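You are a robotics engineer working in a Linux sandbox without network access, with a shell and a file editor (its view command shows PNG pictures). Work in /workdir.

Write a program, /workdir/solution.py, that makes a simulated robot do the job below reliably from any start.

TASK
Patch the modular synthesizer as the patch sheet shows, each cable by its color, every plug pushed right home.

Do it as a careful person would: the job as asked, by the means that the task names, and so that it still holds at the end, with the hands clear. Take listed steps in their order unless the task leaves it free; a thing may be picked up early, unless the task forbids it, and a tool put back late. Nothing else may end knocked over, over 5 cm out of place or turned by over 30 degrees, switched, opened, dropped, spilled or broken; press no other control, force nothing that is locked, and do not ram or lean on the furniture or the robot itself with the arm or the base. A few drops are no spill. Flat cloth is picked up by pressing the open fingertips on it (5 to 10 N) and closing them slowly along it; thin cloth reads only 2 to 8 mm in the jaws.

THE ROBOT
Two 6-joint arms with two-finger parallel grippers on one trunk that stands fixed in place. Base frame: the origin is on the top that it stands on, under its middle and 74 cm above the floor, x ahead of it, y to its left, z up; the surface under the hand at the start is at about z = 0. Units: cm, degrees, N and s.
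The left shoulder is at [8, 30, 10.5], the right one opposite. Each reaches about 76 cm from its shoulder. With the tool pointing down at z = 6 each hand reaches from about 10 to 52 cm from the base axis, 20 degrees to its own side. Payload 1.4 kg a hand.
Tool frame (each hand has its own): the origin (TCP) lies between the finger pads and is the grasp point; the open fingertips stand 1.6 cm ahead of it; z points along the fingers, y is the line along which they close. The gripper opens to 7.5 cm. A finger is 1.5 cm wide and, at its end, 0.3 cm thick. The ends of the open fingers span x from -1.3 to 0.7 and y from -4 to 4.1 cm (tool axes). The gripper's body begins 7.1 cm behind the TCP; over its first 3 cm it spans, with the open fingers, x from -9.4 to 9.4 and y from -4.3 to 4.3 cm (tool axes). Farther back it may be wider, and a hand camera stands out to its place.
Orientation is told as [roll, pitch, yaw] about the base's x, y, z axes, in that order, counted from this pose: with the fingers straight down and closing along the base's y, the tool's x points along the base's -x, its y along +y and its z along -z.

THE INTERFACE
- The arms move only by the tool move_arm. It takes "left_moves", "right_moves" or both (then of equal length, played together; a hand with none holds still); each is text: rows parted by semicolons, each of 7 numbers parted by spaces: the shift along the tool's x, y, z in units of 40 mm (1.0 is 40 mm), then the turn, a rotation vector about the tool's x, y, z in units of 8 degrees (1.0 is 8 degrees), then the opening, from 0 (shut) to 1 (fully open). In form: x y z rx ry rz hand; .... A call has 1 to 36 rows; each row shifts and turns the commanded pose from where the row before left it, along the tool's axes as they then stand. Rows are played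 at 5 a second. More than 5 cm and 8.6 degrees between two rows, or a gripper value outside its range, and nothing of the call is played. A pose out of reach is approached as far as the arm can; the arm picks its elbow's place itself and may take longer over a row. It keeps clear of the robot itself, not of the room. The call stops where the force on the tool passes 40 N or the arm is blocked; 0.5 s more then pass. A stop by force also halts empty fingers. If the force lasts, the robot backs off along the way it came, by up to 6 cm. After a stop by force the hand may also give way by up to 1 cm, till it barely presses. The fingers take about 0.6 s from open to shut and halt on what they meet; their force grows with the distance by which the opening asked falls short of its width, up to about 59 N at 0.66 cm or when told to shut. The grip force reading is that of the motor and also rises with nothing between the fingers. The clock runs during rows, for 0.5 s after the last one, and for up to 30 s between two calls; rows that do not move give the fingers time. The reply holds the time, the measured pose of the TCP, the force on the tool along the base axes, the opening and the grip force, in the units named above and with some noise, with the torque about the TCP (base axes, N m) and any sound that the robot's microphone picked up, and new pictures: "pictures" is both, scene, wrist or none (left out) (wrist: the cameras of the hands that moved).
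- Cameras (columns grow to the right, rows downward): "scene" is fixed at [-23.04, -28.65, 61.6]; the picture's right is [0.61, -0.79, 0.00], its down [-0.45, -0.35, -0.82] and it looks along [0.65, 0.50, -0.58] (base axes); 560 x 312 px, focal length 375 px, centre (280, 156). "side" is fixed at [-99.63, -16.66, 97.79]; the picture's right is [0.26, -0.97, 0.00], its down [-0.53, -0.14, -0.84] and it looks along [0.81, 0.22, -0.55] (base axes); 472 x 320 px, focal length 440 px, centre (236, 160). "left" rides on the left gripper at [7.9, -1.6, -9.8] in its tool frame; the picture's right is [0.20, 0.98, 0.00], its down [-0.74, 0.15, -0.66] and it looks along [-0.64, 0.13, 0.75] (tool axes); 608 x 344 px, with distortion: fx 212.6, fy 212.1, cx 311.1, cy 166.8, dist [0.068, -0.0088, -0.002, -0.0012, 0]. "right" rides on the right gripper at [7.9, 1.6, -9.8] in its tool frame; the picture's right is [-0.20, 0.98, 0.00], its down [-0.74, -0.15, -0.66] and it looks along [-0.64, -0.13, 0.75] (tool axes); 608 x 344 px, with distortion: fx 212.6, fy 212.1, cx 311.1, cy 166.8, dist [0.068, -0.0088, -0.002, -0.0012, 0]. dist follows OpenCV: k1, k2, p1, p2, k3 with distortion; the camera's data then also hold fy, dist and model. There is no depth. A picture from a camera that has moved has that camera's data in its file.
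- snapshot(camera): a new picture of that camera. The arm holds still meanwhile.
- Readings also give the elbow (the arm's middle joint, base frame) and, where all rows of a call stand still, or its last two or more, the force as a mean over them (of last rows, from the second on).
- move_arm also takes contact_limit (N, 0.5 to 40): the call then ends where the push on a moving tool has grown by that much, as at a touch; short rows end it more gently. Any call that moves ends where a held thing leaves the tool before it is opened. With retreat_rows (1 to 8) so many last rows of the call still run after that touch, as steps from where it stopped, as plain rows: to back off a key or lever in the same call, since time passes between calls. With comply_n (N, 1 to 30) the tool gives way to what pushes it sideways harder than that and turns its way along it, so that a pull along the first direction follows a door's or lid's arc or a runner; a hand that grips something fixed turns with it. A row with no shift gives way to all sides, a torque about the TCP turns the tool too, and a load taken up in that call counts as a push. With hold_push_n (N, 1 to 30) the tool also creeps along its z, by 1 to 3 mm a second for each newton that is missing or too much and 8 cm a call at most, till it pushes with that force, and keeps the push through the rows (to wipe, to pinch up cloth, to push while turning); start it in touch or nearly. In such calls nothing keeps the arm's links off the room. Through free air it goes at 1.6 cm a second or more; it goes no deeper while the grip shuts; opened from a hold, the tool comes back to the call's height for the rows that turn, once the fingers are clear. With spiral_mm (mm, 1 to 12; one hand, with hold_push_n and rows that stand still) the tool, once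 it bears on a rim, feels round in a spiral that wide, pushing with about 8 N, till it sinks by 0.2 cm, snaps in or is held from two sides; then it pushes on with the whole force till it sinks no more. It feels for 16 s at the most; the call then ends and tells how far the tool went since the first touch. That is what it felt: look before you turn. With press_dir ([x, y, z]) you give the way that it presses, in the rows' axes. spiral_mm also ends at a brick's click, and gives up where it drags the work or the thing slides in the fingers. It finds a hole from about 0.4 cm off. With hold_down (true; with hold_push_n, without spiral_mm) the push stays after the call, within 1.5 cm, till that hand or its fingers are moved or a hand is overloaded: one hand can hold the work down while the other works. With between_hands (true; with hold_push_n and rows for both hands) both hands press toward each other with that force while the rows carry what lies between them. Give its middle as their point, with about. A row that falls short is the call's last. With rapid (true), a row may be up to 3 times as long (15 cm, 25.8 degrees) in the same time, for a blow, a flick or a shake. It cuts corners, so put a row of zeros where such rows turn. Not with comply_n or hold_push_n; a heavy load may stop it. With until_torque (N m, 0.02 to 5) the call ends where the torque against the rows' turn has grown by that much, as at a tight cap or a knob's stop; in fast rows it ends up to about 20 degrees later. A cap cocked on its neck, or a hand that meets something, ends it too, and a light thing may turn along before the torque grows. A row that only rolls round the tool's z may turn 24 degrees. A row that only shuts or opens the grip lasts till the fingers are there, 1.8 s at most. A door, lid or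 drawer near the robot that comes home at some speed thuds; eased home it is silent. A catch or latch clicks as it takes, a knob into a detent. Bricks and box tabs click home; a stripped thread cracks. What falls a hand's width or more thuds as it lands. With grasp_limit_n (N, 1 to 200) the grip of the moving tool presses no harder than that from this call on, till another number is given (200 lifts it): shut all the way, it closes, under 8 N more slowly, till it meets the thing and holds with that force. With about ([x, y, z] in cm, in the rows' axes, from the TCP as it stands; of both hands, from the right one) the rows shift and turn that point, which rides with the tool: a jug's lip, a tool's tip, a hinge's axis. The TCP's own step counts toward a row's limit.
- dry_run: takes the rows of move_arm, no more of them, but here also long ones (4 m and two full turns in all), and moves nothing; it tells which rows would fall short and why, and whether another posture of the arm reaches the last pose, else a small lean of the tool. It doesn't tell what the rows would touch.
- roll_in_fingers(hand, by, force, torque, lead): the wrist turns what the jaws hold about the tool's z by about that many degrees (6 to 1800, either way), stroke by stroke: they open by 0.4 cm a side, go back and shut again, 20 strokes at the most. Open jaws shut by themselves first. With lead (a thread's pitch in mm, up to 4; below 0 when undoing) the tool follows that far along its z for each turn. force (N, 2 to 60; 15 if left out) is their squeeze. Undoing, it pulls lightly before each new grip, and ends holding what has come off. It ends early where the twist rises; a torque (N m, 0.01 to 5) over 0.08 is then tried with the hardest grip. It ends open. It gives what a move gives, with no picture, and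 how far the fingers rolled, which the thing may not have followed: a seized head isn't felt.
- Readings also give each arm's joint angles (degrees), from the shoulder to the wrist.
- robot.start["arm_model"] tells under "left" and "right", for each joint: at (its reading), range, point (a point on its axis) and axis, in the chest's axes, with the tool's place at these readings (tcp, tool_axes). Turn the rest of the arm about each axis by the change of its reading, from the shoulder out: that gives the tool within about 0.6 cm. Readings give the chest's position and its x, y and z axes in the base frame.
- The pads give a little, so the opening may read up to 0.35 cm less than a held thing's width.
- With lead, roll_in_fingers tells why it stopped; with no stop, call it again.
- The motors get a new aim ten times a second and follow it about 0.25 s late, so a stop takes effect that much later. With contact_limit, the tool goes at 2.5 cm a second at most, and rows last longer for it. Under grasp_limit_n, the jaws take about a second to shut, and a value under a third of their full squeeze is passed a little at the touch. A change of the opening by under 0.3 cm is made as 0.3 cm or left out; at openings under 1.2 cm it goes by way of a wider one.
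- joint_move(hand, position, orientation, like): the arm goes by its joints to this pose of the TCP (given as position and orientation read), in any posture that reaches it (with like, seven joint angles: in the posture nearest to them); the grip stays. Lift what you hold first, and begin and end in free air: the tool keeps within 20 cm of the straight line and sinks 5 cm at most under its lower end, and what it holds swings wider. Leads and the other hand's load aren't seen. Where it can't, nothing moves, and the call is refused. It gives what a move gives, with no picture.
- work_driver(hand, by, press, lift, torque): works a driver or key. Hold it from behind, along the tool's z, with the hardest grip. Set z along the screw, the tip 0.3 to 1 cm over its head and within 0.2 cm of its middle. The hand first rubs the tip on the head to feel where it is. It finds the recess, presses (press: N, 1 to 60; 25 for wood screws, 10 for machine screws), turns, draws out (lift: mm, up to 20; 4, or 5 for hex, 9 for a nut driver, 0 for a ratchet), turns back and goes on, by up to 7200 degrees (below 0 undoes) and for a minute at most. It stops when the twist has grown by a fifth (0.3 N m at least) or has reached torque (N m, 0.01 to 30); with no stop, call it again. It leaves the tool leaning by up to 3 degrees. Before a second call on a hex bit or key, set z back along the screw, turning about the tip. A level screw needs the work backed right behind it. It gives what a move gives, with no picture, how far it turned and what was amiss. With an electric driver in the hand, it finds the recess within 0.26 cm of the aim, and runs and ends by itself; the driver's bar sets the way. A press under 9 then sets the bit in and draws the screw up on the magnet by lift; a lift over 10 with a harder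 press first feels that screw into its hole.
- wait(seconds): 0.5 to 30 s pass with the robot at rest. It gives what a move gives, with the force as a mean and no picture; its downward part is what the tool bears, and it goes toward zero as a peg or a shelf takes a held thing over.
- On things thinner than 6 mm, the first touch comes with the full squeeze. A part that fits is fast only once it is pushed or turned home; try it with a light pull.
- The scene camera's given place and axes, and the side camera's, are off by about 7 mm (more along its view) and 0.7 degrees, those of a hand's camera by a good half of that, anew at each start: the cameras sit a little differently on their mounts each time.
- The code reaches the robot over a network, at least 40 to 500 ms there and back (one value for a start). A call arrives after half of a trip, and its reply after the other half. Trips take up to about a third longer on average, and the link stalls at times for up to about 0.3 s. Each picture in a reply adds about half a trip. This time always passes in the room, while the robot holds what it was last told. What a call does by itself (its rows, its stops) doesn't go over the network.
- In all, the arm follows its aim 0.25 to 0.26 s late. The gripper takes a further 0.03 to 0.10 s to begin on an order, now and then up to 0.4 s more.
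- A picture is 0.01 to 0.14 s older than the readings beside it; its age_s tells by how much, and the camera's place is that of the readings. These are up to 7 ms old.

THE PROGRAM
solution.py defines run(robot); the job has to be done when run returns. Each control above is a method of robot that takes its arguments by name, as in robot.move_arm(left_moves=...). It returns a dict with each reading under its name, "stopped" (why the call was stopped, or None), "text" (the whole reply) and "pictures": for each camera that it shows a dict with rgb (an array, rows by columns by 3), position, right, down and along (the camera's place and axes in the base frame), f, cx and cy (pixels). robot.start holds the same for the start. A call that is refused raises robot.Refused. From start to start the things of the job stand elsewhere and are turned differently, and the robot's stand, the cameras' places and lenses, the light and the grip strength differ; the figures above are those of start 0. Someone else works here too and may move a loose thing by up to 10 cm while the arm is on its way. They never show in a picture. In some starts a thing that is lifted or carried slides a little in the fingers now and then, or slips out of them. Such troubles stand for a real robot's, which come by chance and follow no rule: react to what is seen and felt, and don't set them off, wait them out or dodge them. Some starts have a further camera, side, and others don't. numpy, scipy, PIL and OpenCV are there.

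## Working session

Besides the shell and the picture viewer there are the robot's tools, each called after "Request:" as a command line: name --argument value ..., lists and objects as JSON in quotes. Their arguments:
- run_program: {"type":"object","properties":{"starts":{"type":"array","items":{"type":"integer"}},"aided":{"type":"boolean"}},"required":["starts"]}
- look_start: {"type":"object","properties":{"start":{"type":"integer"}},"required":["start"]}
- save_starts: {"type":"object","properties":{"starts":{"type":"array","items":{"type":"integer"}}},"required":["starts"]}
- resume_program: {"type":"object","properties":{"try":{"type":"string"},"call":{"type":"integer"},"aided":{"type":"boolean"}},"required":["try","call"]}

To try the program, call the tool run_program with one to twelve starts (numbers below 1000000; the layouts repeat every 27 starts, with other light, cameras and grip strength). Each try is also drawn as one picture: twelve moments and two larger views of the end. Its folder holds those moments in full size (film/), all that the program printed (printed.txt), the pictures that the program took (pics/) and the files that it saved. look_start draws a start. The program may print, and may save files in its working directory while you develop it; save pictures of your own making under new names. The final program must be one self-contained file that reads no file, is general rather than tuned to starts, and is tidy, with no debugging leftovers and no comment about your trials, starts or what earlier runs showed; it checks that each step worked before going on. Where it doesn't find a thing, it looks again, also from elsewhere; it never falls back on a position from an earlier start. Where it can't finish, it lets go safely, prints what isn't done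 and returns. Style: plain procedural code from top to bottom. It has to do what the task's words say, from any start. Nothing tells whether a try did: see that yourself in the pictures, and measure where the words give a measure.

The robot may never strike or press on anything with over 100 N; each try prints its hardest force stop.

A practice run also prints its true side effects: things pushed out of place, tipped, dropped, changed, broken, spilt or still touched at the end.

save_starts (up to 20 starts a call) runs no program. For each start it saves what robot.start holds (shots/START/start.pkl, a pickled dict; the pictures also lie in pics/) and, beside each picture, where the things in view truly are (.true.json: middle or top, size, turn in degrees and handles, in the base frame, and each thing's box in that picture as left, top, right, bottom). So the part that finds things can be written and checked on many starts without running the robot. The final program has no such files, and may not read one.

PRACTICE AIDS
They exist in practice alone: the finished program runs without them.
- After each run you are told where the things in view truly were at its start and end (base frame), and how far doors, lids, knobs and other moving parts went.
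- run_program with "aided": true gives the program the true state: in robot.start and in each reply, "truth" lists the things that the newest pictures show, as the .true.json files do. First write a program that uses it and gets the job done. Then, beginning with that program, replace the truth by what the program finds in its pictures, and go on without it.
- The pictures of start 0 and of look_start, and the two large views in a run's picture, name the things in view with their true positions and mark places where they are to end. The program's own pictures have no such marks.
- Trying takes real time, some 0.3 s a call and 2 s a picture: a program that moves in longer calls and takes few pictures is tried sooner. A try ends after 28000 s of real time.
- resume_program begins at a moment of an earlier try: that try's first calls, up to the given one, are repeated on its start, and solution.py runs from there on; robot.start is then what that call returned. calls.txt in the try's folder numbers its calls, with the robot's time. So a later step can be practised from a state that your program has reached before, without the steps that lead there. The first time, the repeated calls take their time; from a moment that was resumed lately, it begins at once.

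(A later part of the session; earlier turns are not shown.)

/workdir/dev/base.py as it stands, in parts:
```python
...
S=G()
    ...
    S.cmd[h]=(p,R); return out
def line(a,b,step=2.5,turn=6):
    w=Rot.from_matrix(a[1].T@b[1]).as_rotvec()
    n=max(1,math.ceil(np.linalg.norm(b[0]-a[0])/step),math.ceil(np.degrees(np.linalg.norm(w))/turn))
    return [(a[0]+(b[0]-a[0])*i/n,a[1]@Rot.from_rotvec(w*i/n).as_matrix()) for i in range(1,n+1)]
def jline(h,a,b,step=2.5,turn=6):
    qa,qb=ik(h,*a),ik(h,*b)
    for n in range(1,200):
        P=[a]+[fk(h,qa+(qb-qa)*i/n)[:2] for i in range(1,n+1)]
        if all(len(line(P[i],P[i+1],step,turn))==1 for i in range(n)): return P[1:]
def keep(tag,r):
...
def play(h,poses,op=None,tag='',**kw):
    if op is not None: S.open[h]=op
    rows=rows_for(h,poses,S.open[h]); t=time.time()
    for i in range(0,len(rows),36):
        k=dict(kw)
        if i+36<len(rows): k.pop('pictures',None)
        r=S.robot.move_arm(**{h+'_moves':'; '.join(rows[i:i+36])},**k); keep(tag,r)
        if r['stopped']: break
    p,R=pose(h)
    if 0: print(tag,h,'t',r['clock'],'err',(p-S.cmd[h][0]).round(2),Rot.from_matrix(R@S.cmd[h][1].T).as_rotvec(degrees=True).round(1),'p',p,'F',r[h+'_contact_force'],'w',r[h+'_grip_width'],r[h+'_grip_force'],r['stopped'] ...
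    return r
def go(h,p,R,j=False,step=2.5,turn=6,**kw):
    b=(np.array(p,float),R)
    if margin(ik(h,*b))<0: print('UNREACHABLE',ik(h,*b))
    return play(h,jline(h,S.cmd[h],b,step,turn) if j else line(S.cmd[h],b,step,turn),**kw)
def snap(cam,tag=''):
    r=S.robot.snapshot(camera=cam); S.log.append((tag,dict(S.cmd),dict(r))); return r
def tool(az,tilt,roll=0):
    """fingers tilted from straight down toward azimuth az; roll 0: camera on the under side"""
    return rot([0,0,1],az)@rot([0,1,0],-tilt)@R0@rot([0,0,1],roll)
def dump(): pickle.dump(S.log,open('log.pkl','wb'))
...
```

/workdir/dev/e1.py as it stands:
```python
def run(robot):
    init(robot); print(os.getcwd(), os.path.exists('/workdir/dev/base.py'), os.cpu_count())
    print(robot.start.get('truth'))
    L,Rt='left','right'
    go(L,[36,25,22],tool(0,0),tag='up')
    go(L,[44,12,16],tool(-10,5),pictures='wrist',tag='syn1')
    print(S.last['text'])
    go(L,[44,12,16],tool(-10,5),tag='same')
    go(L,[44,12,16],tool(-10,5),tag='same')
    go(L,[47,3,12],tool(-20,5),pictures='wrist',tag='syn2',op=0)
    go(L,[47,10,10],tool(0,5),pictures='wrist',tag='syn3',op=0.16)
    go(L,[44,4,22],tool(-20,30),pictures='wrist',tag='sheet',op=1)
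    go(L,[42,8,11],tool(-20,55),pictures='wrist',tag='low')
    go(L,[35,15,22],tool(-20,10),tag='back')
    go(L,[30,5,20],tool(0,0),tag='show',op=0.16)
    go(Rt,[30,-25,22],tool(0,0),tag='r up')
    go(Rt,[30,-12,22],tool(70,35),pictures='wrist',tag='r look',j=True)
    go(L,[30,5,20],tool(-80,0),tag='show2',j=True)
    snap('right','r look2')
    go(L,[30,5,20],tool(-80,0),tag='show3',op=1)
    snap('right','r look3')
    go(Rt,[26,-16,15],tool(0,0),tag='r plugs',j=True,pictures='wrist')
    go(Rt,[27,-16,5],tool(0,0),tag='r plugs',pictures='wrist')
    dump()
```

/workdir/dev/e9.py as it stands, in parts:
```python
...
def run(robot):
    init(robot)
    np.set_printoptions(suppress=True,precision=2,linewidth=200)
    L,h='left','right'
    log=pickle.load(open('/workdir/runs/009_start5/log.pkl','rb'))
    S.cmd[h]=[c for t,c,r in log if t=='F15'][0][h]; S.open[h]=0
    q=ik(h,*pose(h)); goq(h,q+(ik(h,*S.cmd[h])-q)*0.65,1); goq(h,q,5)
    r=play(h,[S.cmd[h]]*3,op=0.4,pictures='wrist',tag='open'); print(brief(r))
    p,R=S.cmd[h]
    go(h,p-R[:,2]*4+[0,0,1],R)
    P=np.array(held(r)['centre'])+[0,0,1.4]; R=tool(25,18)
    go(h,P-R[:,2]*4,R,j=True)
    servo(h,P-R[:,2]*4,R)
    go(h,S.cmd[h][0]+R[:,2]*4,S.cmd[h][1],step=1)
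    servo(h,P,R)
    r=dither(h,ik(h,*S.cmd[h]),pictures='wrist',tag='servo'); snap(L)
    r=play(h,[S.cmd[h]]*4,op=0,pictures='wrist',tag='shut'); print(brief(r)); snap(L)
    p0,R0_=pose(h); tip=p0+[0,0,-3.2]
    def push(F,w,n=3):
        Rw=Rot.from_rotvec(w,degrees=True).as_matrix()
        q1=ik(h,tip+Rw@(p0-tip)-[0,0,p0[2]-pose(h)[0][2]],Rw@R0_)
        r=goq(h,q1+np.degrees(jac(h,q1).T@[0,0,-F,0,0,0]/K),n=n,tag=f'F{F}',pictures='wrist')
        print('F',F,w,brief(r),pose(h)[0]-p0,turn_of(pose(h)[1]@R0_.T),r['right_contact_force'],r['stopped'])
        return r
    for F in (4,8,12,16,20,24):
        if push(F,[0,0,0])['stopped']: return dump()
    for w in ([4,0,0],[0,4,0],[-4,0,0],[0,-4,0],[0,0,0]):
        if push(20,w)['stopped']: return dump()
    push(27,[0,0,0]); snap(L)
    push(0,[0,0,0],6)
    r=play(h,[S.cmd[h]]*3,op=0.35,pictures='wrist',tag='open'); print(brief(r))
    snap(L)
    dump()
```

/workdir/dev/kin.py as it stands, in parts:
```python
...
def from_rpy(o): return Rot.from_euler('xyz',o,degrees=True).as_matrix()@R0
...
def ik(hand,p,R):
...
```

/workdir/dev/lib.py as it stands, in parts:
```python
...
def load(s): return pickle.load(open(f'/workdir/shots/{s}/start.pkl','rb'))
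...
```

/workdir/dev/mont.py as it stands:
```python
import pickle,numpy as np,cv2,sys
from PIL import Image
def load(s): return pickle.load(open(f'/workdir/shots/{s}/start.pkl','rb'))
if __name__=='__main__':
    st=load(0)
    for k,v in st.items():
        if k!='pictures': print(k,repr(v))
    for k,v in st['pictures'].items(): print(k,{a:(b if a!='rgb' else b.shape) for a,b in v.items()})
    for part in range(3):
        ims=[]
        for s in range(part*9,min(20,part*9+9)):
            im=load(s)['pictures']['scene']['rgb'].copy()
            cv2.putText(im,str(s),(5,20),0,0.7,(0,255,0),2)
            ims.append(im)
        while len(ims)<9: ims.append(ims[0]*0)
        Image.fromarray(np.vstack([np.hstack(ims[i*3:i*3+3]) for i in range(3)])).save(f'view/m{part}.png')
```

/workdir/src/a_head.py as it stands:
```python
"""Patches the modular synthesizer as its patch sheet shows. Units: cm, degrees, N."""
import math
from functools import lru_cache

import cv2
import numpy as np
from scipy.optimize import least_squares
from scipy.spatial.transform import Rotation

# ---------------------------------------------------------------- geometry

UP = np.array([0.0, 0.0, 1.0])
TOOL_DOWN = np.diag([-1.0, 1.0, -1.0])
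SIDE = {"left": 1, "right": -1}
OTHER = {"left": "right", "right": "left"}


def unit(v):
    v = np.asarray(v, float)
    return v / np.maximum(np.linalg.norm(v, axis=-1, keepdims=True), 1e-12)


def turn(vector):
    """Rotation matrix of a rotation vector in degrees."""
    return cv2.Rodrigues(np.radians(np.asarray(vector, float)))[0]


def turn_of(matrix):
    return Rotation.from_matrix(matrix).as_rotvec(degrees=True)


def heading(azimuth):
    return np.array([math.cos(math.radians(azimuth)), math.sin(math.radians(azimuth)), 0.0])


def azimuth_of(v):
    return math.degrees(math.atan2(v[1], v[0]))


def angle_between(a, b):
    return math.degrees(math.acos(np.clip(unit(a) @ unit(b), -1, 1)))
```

```bash
cd /workdir/dev && cat > t6.py <<'E'
import pickle,sys
from kin import *
np.set_printoptions(suppress=True,linewidth=220,precision=2)
log=pickle.load(open(sys.argv[1],'rb'))
h='right'
for t,cmd,r in log:
    if 'right_position' not in r or 'left' in r['pictures']: continue
    p=np.array(r[h+'_position']);R=from_rpy(r[h+'_orientation']); q=ik(h,p,R); qc=ik(h,*cmd[h])
    print(f'{t:6}',r['clock'],'q',q,'lag',q-qc,'p',p,r[h+'_contact_force'],r['stopped'], [l for l in r['text'].split('\n') if not l.startswith(('left','right_','chest','clock'))])
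E
python3 t6.py ../runs/014_start5/log.pkl; cd ../runs/014_start5/pics; ls *.png | tr '\n' ' '
```

```text
       89.1 q [ 39.49  12.71 122.38 -11.12  24.39  14.9 ] lag [ -0.1   -3.85  -2.22 -10.24   1.45  -0.88] p [45.26 -5.21  6.75] [-1.9, 0.9, 11.8] None ["right joints allow a turn about the tool's z of: [100.0, -130.0]"]
       90.9 q [ 39.51  12.63 122.3  -11.47  24.55  15.01] lag [ 0.05 -0.2   0.07 -1.04  0.23  0.28] p [45.38 -5.14  6.98] [0.8, 2.0, 0.0] None ["right joints allow a turn about the tool's z of: [100.0, -130.0]"]
open   92.5 q [ 39.46  12.57 122.4  -11.58  24.36  14.4 ] lag [-0.   -0.25  0.16 -1.14  0.04 -0.32] p [45.38 -5.18  6.98] [1.6, 2.4, 0.6] None ["right joints allow a turn about the tool's z of: [100.0, -130.0]"]
       93.9 q [ 41.55   3.73 124.75  -6.88  24.8   14.36] lag [-0.81  0.24 -0.27 -3.79 -1.9  -2.21] p [42.86 -5.33 10.64] [3.2, 1.0, 0.6] None ["right joints allow a turn about the tool's z of: [100.0, -130.0]"]
       96.3 q [33.5  34.07 58.67 65.2   4.12  7.88] lag [ 0.35 -2.93  2.75 -4.04  1.61  0.11] p [45.13 -4.81 13.28] [-5.8, -1.8, -2.4] None ["right joints allow a turn about the tool's z of: [110.0, -30.0]"]
servo  100.3 q [33.15 35.6  57.03 68.64  2.58  6.67] lag [-0.01 -1.41  1.11 -0.61  0.06 -1.09] p [44.39 -5.21 12.67] [0.8, 0.6, 1.2] None ["right joints allow a turn about the tool's z of: [110.0, -30.0]"]
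       101.9 q [32.82 38.04 53.14 70.99  2.49  6.78] lag [ 0.72 -2.7   2.47 -2.71  1.4  -1.03] p [44.84 -5.19 12.57] [-5.4, -3.4, -3.2] None ["right joints allow a turn about the tool's z of: [110.0, -30.0]"]
servo  106.0 q [32.19 39.63 51.55 73.37  1.39  6.83] lag [ 0.09 -1.1   0.88 -0.34  0.3  -0.98] p [44.57 -5.58 11.99] [-1.5, -0.8, -1.2] None ["right joints allow a turn about the tool's z of: [110.0, -30.0]"]
       107.4 q [32.21 39.62 51.57 73.36  1.4   6.85] lag [ 0.   -0.91  0.67 -0.22  0.26 -1.02] p [44.56 -5.57 11.99] [-0.2, -0.5, -0.1] None ["right joints allow a turn about the tool's z of: [110.0, -30.0]"]
       109.3 q [32.09 40.42 55.37 67.84  1.33  6.9 ] lag [ 0.08 -2.28 -0.59  1.5   0.24 -0.79] p [45.47 -5.08  9.8 ] [0.2, 0.5, 1.4] None ["right joints allow a turn about the tool's z of: [110.0, 0.0]"]
servo  110.9 q [31.97 40.35 57.02 65.4   0.53  5.89] lag [-0.05 -2.35  1.05 -0.95 -0.56 -1.79] p [45.8  -4.81  9.18] [-2.1, -1.6, 0.8] None ['right hand out of reach, approached as far as the arm can: row 4 (row 4: the arm would meet the other arm; short by 0.8 cm and 3.0 degrees)', "right joints allow a turn about the tool's z of: [110.0, 0.0]"]
       112.3 q [31.95 40.49 56.79 65.57  0.5   6.17] lag [-0.23 -2.29  0.95 -0.89 -0.73 -1.7 ] p [45.8  -4.79  9.17] [-3.6, -2.4, 0.2] None ["right joints allow a turn about the tool's z of: [110.0, 0.0]"]
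servo  113.9 q [31.95 40.43 57.22 65.2   0.51  5.87] lag [-0.24 -2.34  1.39 -1.26 -0.72 -1.99] p [45.81 -4.82  9.02] [-2.7, -1.7, -0.2] None ['right hand out of reach, approached as far as the arm can: row 4 (row 4: the arm would meet the other arm; short by 0.9 cm and 4.0 degrees)', "right joints allow a turn about the tool's z of: [110.0, 0.0]"]
       115.3 q [31.96 40.45 57.22 65.19  0.51  5.88] lag [-0.21 -2.37  1.43 -1.28 -0.68 -1.94] p [45.81 -4.81  9.01] [-1.9, -0.8, 0.4] None ["right joints allow a turn about the tool's z of: [110.0, 0.0]"]
servo  116.9 q [31.97 40.25 58.14 64.38  0.57  5.7 ] lag [-0.2  -2.57  2.35 -2.09 -0.63 -2.13] p [45.82 -4.83  8.76] [-1.6, -1.8, -0.9] None ['right hand out of reach, approached as far as the arm can: row 4 (row 4: the arm would meet the other arm; short by 0.8 cm and 3.0 degrees)', "right joints allow a turn about the tool's z of: [110.0, 0.0]"]
shut   119.3 q [31.97 40.3  58.07 64.43  0.93  5.89] lag [-0.2  -2.52  2.28 -2.04 -0.27 -1.93] p [45.87 -4.9   8.75] [-0.3, -1.7, 1.0] None ["right joints allow a turn about the tool's z of: [110.0, 0.0]"]
F4     121.3 q [31.93 40.33 58.01 64.57  1.    5.86] lag [-0.04 -1.26 -0.87 -0.53  0.04 -0.02] p [45.87 -4.97  8.75] [2.5, 3.4, 4.5] None ["right joints allow a turn about the tool's z of: [110.0, 0.0]"]
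F8     122.5 q [31.93 40.2  58.24 64.37  1.01  5.86] lag [-0.04 -2.69 -1.44 -1.4   0.01 -0.01] p [45.87 -4.97  8.75] [3.7, 1.9, 5.4] None ['right hand out of reach, approached as far as the arm can: row 1 (row 1: the arm would meet the other arm; short by 0.5 cm and 1.0 degrees)', "right joints allow a turn about the tool's z of: [110.0, 0.0]"]
F12    123.7 q [31.93 40.2  58.24 64.37  1.01  5.86] lag [-0.04 -3.98 -2.24 -2.07 -0.03  0.01] p [45.87 -4.97  8.75] [4.1, 1.9, 4.0] None ['right hand out of reach, approached as far as the arm can: row 1 (row 1: the arm would meet the other arm; short by 0.5 cm and 1.0 degrees)', "right joints allow a turn about the tool's z of: [110.0, 0.0]"]
F16    124.8 q [31.93 40.2  58.24 64.37  1.01  5.86] lag [-0.04 -5.27 -3.04 -2.74 -0.07  0.02] p [45.87 -4.97  8.75] [3.7, 2.4, 3.4] None ['right hand out of reach, approached as far as the arm can: row 1 (row 1: the arm would meet the other arm; short by 0.5 cm and 1.0 degrees)', "right joints allow a turn about the tool's z of: [110.0, 0.0]"]
F20    126.0 q [31.93 40.19 58.27 64.35  1.01  5.86] lag [-0.04 -6.57 -3.82 -3.43 -0.11  0.04] p [45.87 -4.97  8.74] [2.7, 2.2, 4.2] None ['right hand out of reach, approached as far as the arm can: row 1 (row 1: the arm would meet the other arm; short by 0.5 cm and 1.0 degrees)', "right joints allow a turn about the tool's z of: [110.0, 0.0]"]
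F24    127.1 q [31.93 40.19 58.27 64.35  0.98  5.76] lag [-0.04 -7.86 -4.65 -4.08 -0.18 -0.04] p [45.87 -4.97  8.74] [2.6, 1.8, 2.8] None ['right hand out of reach, approached as far as the arm can: row 1 (row 1: the arm would meet the other arm; short by 0.5 cm and 1.0 degrees)', "right joints allow a turn about the tool's z of: [110.0, 0.0]"]
F20    128.8 q [31.18 37.1  63.76 59.8  -0.49  5.45] lag [ 0.72 -6.67 -3.8  -4.53  0.97  0.32] p [45.87 -5.22  8.71] [5.3, 3.8, 3.7] None ["right joints allow a turn about the tool's z of: [110.0, -40.0]"]
F20    130.4 q [31.25 44.   51.4  69.59 -0.47  5.37] lag [ 0.19 -8.37 -0.7  -4.1  -0.04  0.02] p [46.14 -5.    8.82] [-7.5, -4.4, -7.0] None ["right joints allow a turn about the tool's z of: [110.0, -20.0]"]
F20    131.9 q [32.89 43.65 52.   69.37  2.94  5.69] lag [-0.55 -6.59 -3.73 -2.28 -0.7  -0.92] p [45.84 -4.73  8.82] [4.6, 1.6, 2.5] None ["right joints allow a turn about the tool's z of: [110.0, 0.0]"]
F20    133.5 q [32.93 35.74 66.08 58.08  3.12  5.76] lag [ 0.01 -6.29 -4.31 -4.57  0.37 -0.42] p [45.51 -4.96  8.71] [6.1, 4.2, 4.2] None ["right joints allow a turn about the tool's z of: [110.0, -10.0]"]
F20    135.0 q [32.53 38.02 62.1  61.25  2.64  5.72] lag [ 0.56 -8.73 -0.1  -6.43  1.51 -0.1 ] p [45.77 -5.02  8.73] [-5.7, -3.1, -5.8] None ["right joints allow a turn about the tool's z of: [110.0, -20.0]"]
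F27    136.4 q [32.5  38.81 60.78 62.37  2.57  5.7 ] lag [  0.53 -10.21  -2.77  -6.53   1.37  -0.09] p [45.79 -5.02  8.7 ] [-5.3, -3.6, 1.5] None ['right hand out of reach, approached as far as the arm can: row 2 (row 2: the arm would meet the other arm; short by 0.3 cm and 1.0 degrees)', "right joints allow a turn about the tool's z of: [110.0, 0.0]"]
F0     139.0 q [32.29 30.8  61.04 58.28  1.84  5.8 ] lag [ 0.32 -9.49  2.83 -6.02  0.91 -0.09] p [46.94 -4.23 15.37] [0.5, 0.8, -1.3] None ["right joints allow a turn about the tool's z of: [110.0, -120.0]"]
open   140.7 q [32.28 30.66 61.2  58.05  1.75  5.78] lag [ 0.31 -9.62  2.99 -6.26  0.83 -0.11] p [46.96 -4.2  15.42] [0.0, 0.3, -3.1] None ["right joints allow a turn about the tool's z of: [110.0, -120.0]"]
065_right.png 068_right.png 072_right.png 075_right.png 079_right.png 082_right.png 084_right.png 085_left.png 086_right.png 088_left.png 089_right.png 090_right.png 091_right.png 092_right.png 093_right.png 095_right.png 096_right.png 097_right.png 098_right.png 099_right.png 101_right.png 102_right.png 103_left.png 104_right.png 105_right.png 107_left.png 
```

```bash
cd /workdir && sed -i 's/step=2.5,turn=6/step=2.5,trn=6/; s/\/turn))/\/trn))/; s/step,turn)/step,trn)/g' dev/base.py && python3 - <<'E'
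s=open('dev/e9.py').read()
s=s.replace("    p,R=S.cmd[h]\n    go(h,p-R[:,2]*4+[0,0,1],R)","    go(L,[38,25,20],tool(-20,20),j=True)\n    p,R=S.cmd[h]\n    go(h,p-R[:,2]*4+[0,0,1],R)")
s=s.replace("; snap(L)","").replace("    snap(L)\n","").replace("tool(25,18)","tool(25,20)")
open('dev/e9.py','w').write(s)
s=open('dev/base.py').read()
s=s.replace("        if r['stopped']: break","        if 'out of reach' in r['text']: print([l for l in r['text'].split('\\n') if 'out of reach' in l])\n        if r['stopped']: break")
open('dev/base.py','w').write(s)
E
cat src/a_head.py src/c_cam.py src/d_panel.py dev/base.py dev/e9.py | sed 's/^def unit(v): v=np.asarray.*//' > solution.py
```

```text
(no output)
```

Request:
resume_program --try "009_start5" --call 47 --aided true

```text
start 5: the program ran to its end; ended at 152 s after 31 calls; force stops 0; side effects: md white lead is still touched; picture: runs/015_start5/film.png
truly, at the start (base frame, cm): yellow patch cable middle [31.2, 25.2, 0.3]; yellow plug middle [20.1, 22.3, 0.6], turned -58.0 degrees; yellow plug middle [22.1, 19.1, 0.6], turned -58.0 degrees; red patch cable middle [36.6, 43.5, 0.3]; red plug middle [25.3, 43.8, 0.6], turned -82.0 degrees; red plug middle [25.8, 40.0, 0.6], turned -82.0 degrees; green patch cable middle [46.0, 23.5, 0.3]; green plug middle [33.6, 24.9, 0.6], turned -95.0 degrees; green plug middle [33.3, 21.1, 0.6], turned -95.0 degrees; blue patch cable middle [52.5, -29.5, 0.3]; blue plug middle [41.4, -32.0, 0.6], turned -67.0 degrees; blue plug middle [42.9, -35.5, 0.6], turned -67.0 degrees; white patch cable middle [36.1, -17.3, 0.3]; white plug middle [25.7, -12.7, 0.6], turned -80.0 degrees; white plug middle [26.4, -16.4, 0.6], turned -80.0 degrees; modular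 synthesizer middle [49.9, 1.1, 3.2], turned -91.0 degrees
truly, at the end (base frame, cm): yellow patch cable middle [31.2, 25.2, 0.3]; yellow plug middle [20.1, 22.3, 0.6], turned -58.0 degrees; yellow plug middle [22.1, 19.1, 0.6], turned -58.0 degrees; red patch cable middle [36.6, 43.5, 0.3]; red plug middle [25.3, 43.8, 0.6], turned -82.0 degrees; red plug middle [25.8, 40.0, 0.6], turned -82.0 degrees; green patch cable middle [46.0, 23.5, 0.3]; green plug middle [33.6, 24.9, 0.6], turned -95.0 degrees; green plug middle [33.3, 21.1, 0.6], turned -95.0 degrees; blue patch cable middle [52.5, -29.5, 0.3]; blue plug middle [41.4, -32.0, 0.6], turned -67.0 degrees; blue plug middle [42.9, -35.5, 0.6], turned -67.0 degrees; white patch cable middle [50.8, -6.7, 6.9]; white plug middle [41.3, -9.0, 2.0], turned -27.0 degrees; white plug middle [45.5, -4.5, 6.2], turned -71.0 degrees; modular synthesizer middle [49.9, 1.1, 3.2], turned -91.0 degrees
([45.6, -4.5, 6.9], -81.0, 4, [])
servo [-0.28  0.28  1.  ] [ 0.46 -3.96  1.85] ([45.6, -4.6, 6.9], -80.0, 4, [])
servo [ 0.1  -0.22  0.35] [ 0.03 -0.95  0.82] ([45.6, -4.6, 6.9], -80.0, 4, [])
servo [-0.08 -0.19  0.47] [-0.09 -0.93  0.82] ([45.7, -4.5, 6.9], -77.0, 5, [])
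servo [-0.06 -0.24  0.62] [-0.09 -0.93  0.8 ] ([45.7, -4.5, 6.9], -77.0, 5, [])
([45.6, -4.5, 6.9], -70.0, 4, [])
F 4 [0, 0, 0] ([45.6, -4.5, 6.9], -70.0, 4, []) [-0.02 -0.06  0.  ] [-0.09 -0.04  0.07] [2.7, 1.5, 5.6] None
F 8 [0, 0, 0] ([45.6, -4.5, 6.8], -70.0, 3, []) [-0.02 -0.16 -0.09] [-0.09 -0.04  0.07] [4.0, 1.7, 11.7] None
F 12 [0, 0, 0] ([45.6, -4.5, 6.8], -70.0, 3, []) [-0.07 -0.11 -0.2 ] [-0.26 -0.12  0.21] [2.9, 2.4, 13.5] None
F 16 [0, 0, 0] ([45.6, -4.5, 6.7], -70.0, 3, []) [-0.06 -0.16 -0.33] [-0.3  -0.03  0.21] [-1.0, 0.4, 14.0] None
F 20 [0, 0, 0] ([45.6, -4.5, 6.6], -70.0, 3, []) [-0.14 -0.15 -0.48] [-0.47  0.11  0.18] [1.1, 0.6, 20.7] None
F 24 [0, 0, 0] ([45.6, -4.5, 6.2], -70.0, 2, ['heard: snap']) [-0.2  -0.28 -0.96] [-0.69  0.34  0.15] [-0.7, -1.0, 19.7] None
F 20 [4, 0, 0] ([45.5, -4.6, 6.2], -70.0, 1, []) [-0.24 -0.44 -1.07] [ 1.59 -0.25  0.54] [0.8, 2.0, 20.8] None
F 20 [0, 4, 0] ([45.6, -4.6, 6.2], -70.0, 2, []) [-0.02 -0.26 -0.86] [-0.58  3.26  0.55] [-5.6, -3.5, 17.7] None
F 20 [-4, 0, 0] ([45.5, -4.5, 6.2], -70.0, 2, []) [-0.23  0.03 -0.87] [-2.81  1.19  1.  ] [0.6, -0.8, 19.8] None
F 20 [0, -4, 0] ([45.4, -4.6, 6.2], -71.0, 2, []) [-0.57 -0.21 -1.17] [-0.28 -2.91  0.88] [2.6, 1.1, 21.0] None
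F 20 [0, 0, 0] ([45.5, -4.5, 6.2], -71.0, 2, []) [-0.23 -0.21 -1.  ] [-1.07 -1.29  0.7 ] [-4.5, -2.9, 17.3] None
F 27 [0, 0, 0] ([45.5, -4.5, 6.2], -71.0, 2, []) [-0.37 -0.32 -1.46] [-1.72 -0.16  0.69] [-3.6, -2.0, 23.4] None
F 0 [0, 0, 0] ([45.5, -4.5, 6.2], -71.0, 2, []) [-0.11 -0.13 -0.75] [-0.64 -1.3   0.53] [-1.7, -0.5, 1.9] None
([45.5, -4.5, 6.2], -71.0, 2, [])
```

```bash
cd /workdir
python3 - <<'E'
import pickle
log=pickle.load(open('/workdir/runs/015_start5/log.pkl','rb'))
print([(t,r['clock']) for t,c,r in log if t in('shut',)])
s=open('dev/e9.py').read()
a=s.index("    log=pickle"); b=s.index("    p0,R0_=pose")
s=s[:a]+"""    log=pickle.load(open('/workdir/runs/015_start5/log.pkl','rb'))
    S.cmd[h]=[c for t,c,r in log if t=='shut'][0][h]; S.open[h]=0
"""+s[b:]
a=s.index("    for F in (4,8"); b=s.index("    push(0,")
s=s[:a]+"""    for F,w in ((0,[5,-6,0]),(2,[3,-4,0]),(4,[3,-4,0]),(6,[3,-4,0]),(8,[3,-4,0]),(10,[3,-4,0]),(12,[3,-4,0]),(14,[3,-4,0]),(16,[3,-4,0]),(18,[3,-4,0]),(20,[3,-4,0]),(22,[3,-4,0])):
        r=push(F,w)
        if r['stopped'] or 'snap' in r['text']: break
    for F in (0,-3,-6,-9,-12,-15,-18): push(F,[3,-4,0])
"""+"    dump()\n"
open('dev/e10.py','w').write(s)
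E
cat src/a_head.py src/c_cam.py src/d_panel.py dev/base.py dev/e10.py | sed 's/^def unit(v): v=np.asarray.*//' > solution.py; tail -22 runs/015_start5/calls.txt | tr '\n' ';'
```

```text
[('shut', 128.8)]
57 110.4 s move_arm;58 112.0 s move_arm;59 116.0 s move_arm;60 117.4 s move_arm;61 121.4 s move_arm;62 122.9 s move_arm;63 126.9 s move_arm;64 128.8 s move_arm;65 130.4 s move_arm;66 131.9 s move_arm;67 133.5 s move_arm;68 135.0 s move_arm;69 136.6 s move_arm;70 138.1 s move_arm;71 139.7 s move_arm;72 141.3 s move_arm;73 143.1 s move_arm;74 144.6 s move_arm;75 146.2 s move_arm;76 147.8 s move_arm;77 149.9 s move_arm;78 151.7 s move_arm;
```

Request:
resume_program --try "015_start5" --call 64 --aided true

```text
start 5: the program ran to its end; ended at 159 s after 19 calls; force stops 0; side effects: md white b is still touched; md white lead is still touched; picture: runs/016_start5/film.png
truly, at the start (base frame, cm): yellow patch cable middle [31.2, 25.2, 0.3]; yellow plug middle [20.1, 22.3, 0.6], turned -58.0 degrees; yellow plug middle [22.1, 19.1, 0.6], turned -58.0 degrees; red patch cable middle [36.6, 43.5, 0.3]; red plug middle [25.3, 43.8, 0.6], turned -82.0 degrees; red plug middle [25.8, 40.0, 0.6], turned -82.0 degrees; green patch cable middle [46.0, 23.5, 0.3]; green plug middle [33.6, 24.9, 0.6], turned -95.0 degrees; green plug middle [33.3, 21.1, 0.6], turned -95.0 degrees; blue patch cable middle [52.5, -29.5, 0.3]; blue plug middle [41.4, -32.0, 0.6], turned -67.0 degrees; blue plug middle [42.9, -35.5, 0.6], turned -67.0 degrees; white patch cable middle [36.1, -17.3, 0.3]; white plug middle [25.7, -12.7, 0.6], turned -80.0 degrees; white plug middle [26.4, -16.4, 0.6], turned -80.0 degrees; modular synthesizer middle [49.9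, 1.1, 3.2], turned -91.0 degrees
truly, at the end (base frame, cm): yellow patch cable middle [31.2, 25.2, 0.3]; yellow plug middle [20.1, 22.3, 0.6], turned -58.0 degrees; yellow plug middle [22.1, 19.1, 0.6], turned -58.0 degrees; red patch cable middle [36.6, 43.5, 0.3]; red plug middle [25.3, 43.8, 0.6], turned -82.0 degrees; red plug middle [25.8, 40.0, 0.6], turned -82.0 degrees; green patch cable middle [46.0, 23.5, 0.3]; green plug middle [33.6, 24.9, 0.6], turned -95.0 degrees; green plug middle [33.3, 21.1, 0.6], turned -95.0 degrees; blue patch cable middle [52.5, -29.5, 0.3]; blue plug middle [41.4, -32.0, 0.6], turned -67.0 degrees; blue plug middle [42.9, -35.5, 0.6], turned -67.0 degrees; white patch cable middle [50.1, -6.2, 6.6]; white plug middle [40.4, -8.6, 1.9], turned -28.0 degrees; white plug middle [45.5, -4.6, 6.2], turned -70.0 degrees; modular synthesizer middle [49.9, 1.1, 3.2], turned -91.0 degrees
F 0 [5, -6, 0] ([45.4, -4.6, 6.9], -70.0, 3, []) [-0.32 -0.4  -0.18] [ 3.94 -5.89 -0.17] [4.0, 3.2, 3.7] None
F 2 [3, -4, 0] ([45.4, -4.6, 6.9], -70.0, 3, []) [-0.33 -0.32 -0.17] [ 3.37 -5.27  0.02] [-4.8, -2.5, 0.7] None
F 4 [3, -4, 0] ([45.4, -4.6, 6.9], -70.0, 3, []) [-0.34 -0.32 -0.19] [ 3.16 -5.04  0.08] [-4.3, -1.3, -0.8] None
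F 6 [3, -4, 0] ([45.4, -4.6, 6.9], -70.0, 3, []) [-0.3  -0.37 -0.24] [ 3.12 -4.95  0.08] [-3.4, -2.1, 1.1] None
F 8 [3, -4, 0] ([45.4, -4.6, 6.8], -70.0, 3, []) [-0.35 -0.34 -0.28] [ 3.05 -4.98  0.25] [-2.4, -1.7, 4.4] None
F 10 [3, -4, 0] ([45.4, -4.6, 6.8], -70.0, 2, []) [-0.32 -0.4  -0.34] [ 2.88 -4.84  0.21] [-3.8, -2.2, 6.1] None
F 12 [3, -4, 0] ([45.4, -4.6, 6.8], -70.0, 2, []) [-0.34 -0.41 -0.39] [ 2.83 -4.75  0.21] [-0.6, -0.1, 9.2] None
F 14 [3, -4, 0] ([45.4, -4.6, 6.7], -70.0, 2, []) [-0.35 -0.44 -0.51] [ 2.66 -4.61  0.17] [-3.7, -2.0, 10.6] None
F 16 [3, -4, 0] ([45.4, -4.6, 6.7], -70.0, 2, []) [-0.35 -0.47 -0.54] [ 2.62 -4.51  0.17] [-1.2, -0.9, 13.2] None
F 18 [3, -4, 0] ([45.4, -4.6, 6.6], -70.0, 2, []) [-0.38 -0.48 -0.61] [ 2.58 -4.42  0.27] [-0.7, 0.2, 15.8] None
F 20 [3, -4, 0] ([45.4, -4.6, 6.5], -70.0, 2, []) [-0.42 -0.47 -0.71] [ 2.41 -4.28  0.24] [0.2, -0.4, 17.5] None
F 22 [3, -4, 0] ([45.4, -4.6, 6.2], -70.0, 2, ['heard: snap']) [-0.45 -0.51 -1.14] [ 2.04 -3.9   0.27] [-0.3, -0.1, 20.0] None
F 0 [3, -4, 0] ([45.5, -4.6, 6.2], -70.0, 2, []) [-0.25 -0.27 -0.83] [ 2.92 -4.49  0.28] [2.6, 1.7, 2.8] None
F -3 [3, -4, 0] ([45.5, -4.6, 6.2], -70.0, 2, []) [-0.2  -0.29 -0.78] [ 3.04 -4.54  0.21] [-1.1, 0.2, -3.9] None
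F -6 [3, -4, 0] ([45.5, -4.6, 6.2], -70.0, 2, []) [-0.18 -0.28 -0.74] [ 3.17 -4.59  0.25] [1.2, 0.6, -6.0] None
F -9 [3, -4, 0] ([45.5, -4.6, 6.2], -70.0, 2, []) [-0.17 -0.24 -0.69] [ 3.21 -4.68  0.25] [1.5, 1.2, -8.8] None
F -12 [3, -4, 0] ([45.5, -4.6, 6.2], -70.0, 2, []) [-0.16 -0.23 -0.66] [ 3.34 -4.73  0.29] [-1.2, -0.8, -13.7] None
F -15 [3, -4, 0] ([45.5, -4.6, 6.2], -70.0, 2, []) [-0.15 -0.2  -0.61] [ 3.47 -4.78  0.32] [0.7, 0.2, -14.3] None
F -18 [3, -4, 0] ([45.5, -4.6, 6.2], -70.0, 2, []) [-0.15 -0.15 -0.53] [ 3.51 -4.88  0.32] [0.4, -0.6, -15.3] None
```

```bash
cd /workdir
cd dev && cat lay.py && python3 lay.py; ls ../view
```

```text
import pickle,numpy as np,cv2,sys,json,glob
from PIL import Image
from mont import load
COL={'yellow':(255,220,0),'red':(255,40,40),'green':(0,200,0),'blue':(60,100,255),'white':(255,255,255)}
def truth(s): 
    T={}
    best=[]
    for f in glob.glob(f'/workdir/shots/{s}/pics/*true.json'):
        t=json.load(open(f))['things']
        if len(t)>len(best): best=t
    return best
if __name__=='__main__':
  ims=[]
  for s in range(28):
    st=load(s); T=truth(s)
    im=np.zeros((330,480,3),np.uint8)+40
    P=lambda p:(int(240-p[1]*3),int(270-p[0]*3))
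    for r in (20,52): 
        for y in (30,-30): cv2.circle(im,P((6,y)),r*3,(70,70,70),1)
    for y in (30,-30,0): cv2.circle(im,P((6 if y else 0,y)),12,(150,150,150),1)
    for t in T:
        c=np.array(t['centre'][:2])
        if 'synth' in t['name']:
            a=np.radians(t['yaw']); u=np.array([np.cos(a),np.sin(a)]); v=np.array([-u[1],u[0]])
            pts=[P(c+u*i*20.3+v*j*6.8) for i,j in((1,1),(1,-1),(-1,-1),(-1,1))]
            cv2.polylines(im,[np.array(pts)],True,(200,200,200),1); cv2.line(im,P(c),P(c+v*15),(200,200,200))
            print(s,t['centre'],t['size'],t['yaw'],len(T),list(st['pictures']),st['left_position'],st['right_position'],st['chest position'])
        elif 'plug' in t['name']:
            a=np.radians(t['yaw']+90); u=np.array([np.cos(a),np.sin(a)])
            cv2.line(im,P(c-u*2.5),P(c+u*2.5),COL[t['name'].split()[0]],3)
        elif 'cable' in t['name']:
            cv2.polylines(im,[np.array([P(p) for p in t['corners']])],True,COL[t['name'].split()[0]],1)
        else: print(t)
    for h in('left','right'): cv2.circle(im,P(st[h+'_position']),5,(255,0,255),2)
    cv2.circle(im,P(st['pictures']['scene']['position']),5,(0,255,255),2)
    cv2.putText(im,str(s),(5,20),0,0.7,(0,255,0),2); im[0]=255; im[:,0]=255
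    ims.append(im)
  Image.fromarray(np.vstack([np.hstack(ims[i*4:i*4+4]) for i in range(4)])).save(f'/workdir/view/lay0.png')
  Image.fromarray(np.vstack([np.hstack(ims[i*4:i*4+4]) for i in range(4,7)])).save(f'/workdir/view/lay1.png')
  a=load(3)['pictures']['scene']['rgb'][30:230,280:530]
  b=load(12)['pictures']['scene']['rgb'][0:200,210:460]
  Image.fromarray(cv2.resize(np.hstack([a,b]),None,fx=3.5,fy=3.5,interpolation=cv2.INTER_CUBIC)).save('/workdir/view/z.png')
0 [41.3, 10.8, 3.2] [40.6, 13.6, 6.4] -135.0 16 ['scene', 'right', 'left', 'side'] [40.08, 29.23, 12.26] [30.35, -24.1, 18.17] [0.0, -0.0, 10.5]
1 [46.5, -9.4, 3.2] [40.6, 13.6, 6.4] -39.0 16 ['scene', 'right', 'left', 'side'] [30.05, 24.16, 11.82] [40.02, -29.3, 12.23] [-0.0, -0.02, 10.5]
2 [38.2, -20.7, 3.2] [40.6, 13.6, 6.4] -86.0 16 ['scene', 'right', 'left', 'side'] [39.89, 29.23, 11.64] [39.95, -29.24, 12.28] [-0.02, -0.01, 10.51]
3 [46.2, -18.6, 3.2] [40.6, 13.6, 6.4] -41.0 16 ['scene', 'right', 'left', 'side'] [30.23, 24.09, 18.08] [39.94, -29.24, 12.25] [0.01, 0.02, 10.49]
{'name': 'patch sheet', 'centre': [55.0, -3.1, 13.3], 'size': [42.0, 15.8, 26.5], 'yaw': -133.0, 'tilt': 0, 'foot_top_z': [0.0, 26.5], 'box': [228, 20, 387, 175]}
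5 [49.9, 1.1, 3.2] [40.6, 13.6, 6.4] -91.0 16 ['scene', 'right', 'left', 'side'] [39.87, 29.33, 10.56] [39.99, -29.24, 12.36] [-0.02, -0.02, 10.5]
{'name': 'patch sheet', 'centre': [59.4, -1.9, 13.3], 'size': [42.0, 15.8, 26.5], 'yaw': -46.0, 'tilt': 0, 'foot_top_z': [0.0, 26.5], 'box': [101, 56, 241, 184]}
7 [49.2, -1.4, 3.2] [40.6, 13.6, 6.4] -91.0 16 ['scene', 'right', 'left', 'side'] [39.89, 29.16, 11.57] [40.06, -29.19, 12.23] [0.0, -0.0, 10.51]
8 [46.6, -11.0, 3.2] [40.6, 13.6, 6.4] -99.0 16 ['scene', 'right', 'left', 'side'] [39.85, 29.26, 11.5] [40.03, -29.24, 12.2] [-0.01, -0.0, 10.5]
9 [48.1, -14.5, 3.2] [40.6, 13.6, 6.4] -45.0 16 ['scene', 'right', 'left', 'side'] [30.37, 24.12, 17.97] [39.99, -29.27, 12.28] [0.01, -0.01, 10.49]
10 [45.4, -29.0, 3.2] [40.6, 13.6, 6.4] -91.0 16 ['scene', 'right', 'left', 'side'] [39.83, 29.24, 11.59] [40.0, -29.22, 12.34] [-0.01, 0.0, 10.5]
11 [38.5, 9.6, 3.2] [40.6, 13.6, 6.4] -136.0 16 ['scene', 'right', 'left', 'side'] [40.01, 29.25, 12.38] [30.3, -24.18, 18.19] [-0.01, -0.02, 10.49]
12 [45.9, -11.8, 3.2] [40.6, 13.6, 6.4] -48.0 16 ['scene', 'right', 'left', 'side'] [30.18, 24.16, 13.97] [39.93, -29.28, 12.28] [-0.0, 0.0, 10.49]
13 [46.8, -18.9, 3.2] [40.6, 13.6, 6.4] -47.0 16 ['scene', 'right', 'left', 'side'] [30.25, 24.15, 18.03] [19.69, -51.9, 12.14] [-0.01, -0.0, 10.5]
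14 [48.9, -16.7, 3.2] [40.6, 13.6, 6.4] -43.0 16 ['scene', 'right', 'left', 'side'] [30.34, 24.07, 18.08] [40.06, -29.4, 12.3] [-0.0, -0.01, 10.49]
{'name': 'patch sheet', 'centre': [61.7, -4.5, 13.3], 'size': [42.0, 15.8, 26.5], 'yaw': -47.0, 'tilt': 0, 'foot_top_z': [0.0, 26.5], 'box': [149, 35, 269, 178]}
15 [47.1, -14.6, 3.2] [40.6, 13.6, 6.4] -48.0 16 ['scene', 'right', 'left', 'side'] [30.34, 24.06, 18.07] [39.96, -29.26, 12.26] [0.01, 0.01, 10.52]
{'name': 'patch sheet', 'centre': [53.6, 1.4, 13.3], 'size': [42.0, 15.8, 26.5], 'yaw': -46.0, 'tilt': 0, 'foot_top_z': [0.0, 26.5], 'box': [319, 56, 424, 237]}
17 [46.2, -9.7, 3.2] [40.6, 13.6, 6.4] -52.0 16 ['scene', 'right', 'left', 'side'] [30.07, 24.15, 12.31] [40.06, -29.31, 12.22] [0.0, -0.01, 10.49]
18 [49.0, -5.3, 3.2] [40.6, 13.6, 6.4] -89.0 16 ['scene', 'right', 'left', 'side'] [39.85, 29.27, 11.64] [39.86, -29.28, 12.32] [0.01, 0.0, 10.48]
19 [46.8, -10.6, 3.2] [40.6, 13.6, 6.4] -49.0 12 ['scene', 'right', 'left', 'side'] [30.0, 24.14, 12.54] [39.84, -29.26, 12.24] [0.0, -0.01, 10.48]
{'name': 'patch sheet', 'centre': [59.8, 1.6, 13.3], 'size': [42.0, 15.8, 26.5], 'yaw': -45.0, 'tilt': 0, 'foot_top_z': [0.0, 26.5], 'box': [165, 92, 243, 178]}
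20 [48.2, -28.3, 3.2] [40.6, 13.6, 6.4] -87.0 16 ['scene', 'right', 'left', 'side'] [39.97, 29.24, 11.49] [39.84, -29.22, 12.23] [-0.02, -0.01, 10.51]
21 [48.9, 5.0, 3.2] [40.6, 13.6, 6.4] -88.0 16 ['scene', 'right', 'left', 'side'] [40.02, 29.24, 11.48] [40.11, -29.29, 12.24] [-0.0, -0.02, 10.51]
22 [40.4, -9.1, 3.2] [40.6, 13.6, 6.4] -45.0 16 ['scene', 'right', 'left', 'side'] [30.29, 24.19, 18.0] [39.86, -29.31, 12.27] [-0.01, -0.0, 10.49]
{'name': 'patch sheet', 'centre': [53.1, -4.5, 13.3], 'size': [42.0, 15.8, 26.5], 'yaw': -135.0, 'tilt': 0, 'foot_top_z': [0.0, 26.5], 'box': [303, 56, 472, 239]}
{'name': 'patch sheet', 'centre': [50.9, -4.5, 13.3], 'size': [42.0, 15.8, 26.5], 'yaw': -136.0, 'tilt': 0, 'foot_top_z': [0.0, 26.5], 'box': [151, 78, 240, 183]}
25 [45.7, -29.8, 3.2] [40.6, 13.6, 6.4] -88.0 15 ['scene', 'right', 'left', 'side'] [40.02, 29.17, 11.48] [39.93, -29.19, 12.22] [-0.01, 0.0, 10.51]
{'name': 'patch sheet', 'centre': [63.9, -33.3, 13.3], 'size': [42.0, 15.8, 26.5], 'yaw': -93.0, 'tilt': 0, 'foot_top_z': [0.0, 26.5], 'box': [338, 85, 472, 320]}
26 [46.2, -12.0, 3.2] [40.6, 13.6, 6.4] -44.0 16 ['scene', 'right', 'left', 'side'] [30.04, 24.09, 13.72] [40.05, -29.34, 12.32] [0.01, 0.02, 10.5]
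27 [41.3, 10.8, 3.2] [40.6, 13.6, 6.4] -135.0 16 ['scene', 'right', 'left', 'side'] [40.07, 29.22, 12.28] [30.34, -24.09, 18.17] [-0.0, -0.02, 10.5]
{'name': 'patch sheet', 'centre': [60.9, 5.6, 13.3], 'size': [42.0, 15.8, 26.5], 'yaw': -135.0, 'tilt': 0, 'foot_top_z': [0.0, 26.5], 'box': [133, 102, 211, 194]}
lay0.png
lay1.png
m.png
m0.png
m1.png
m2.png
z.png
```

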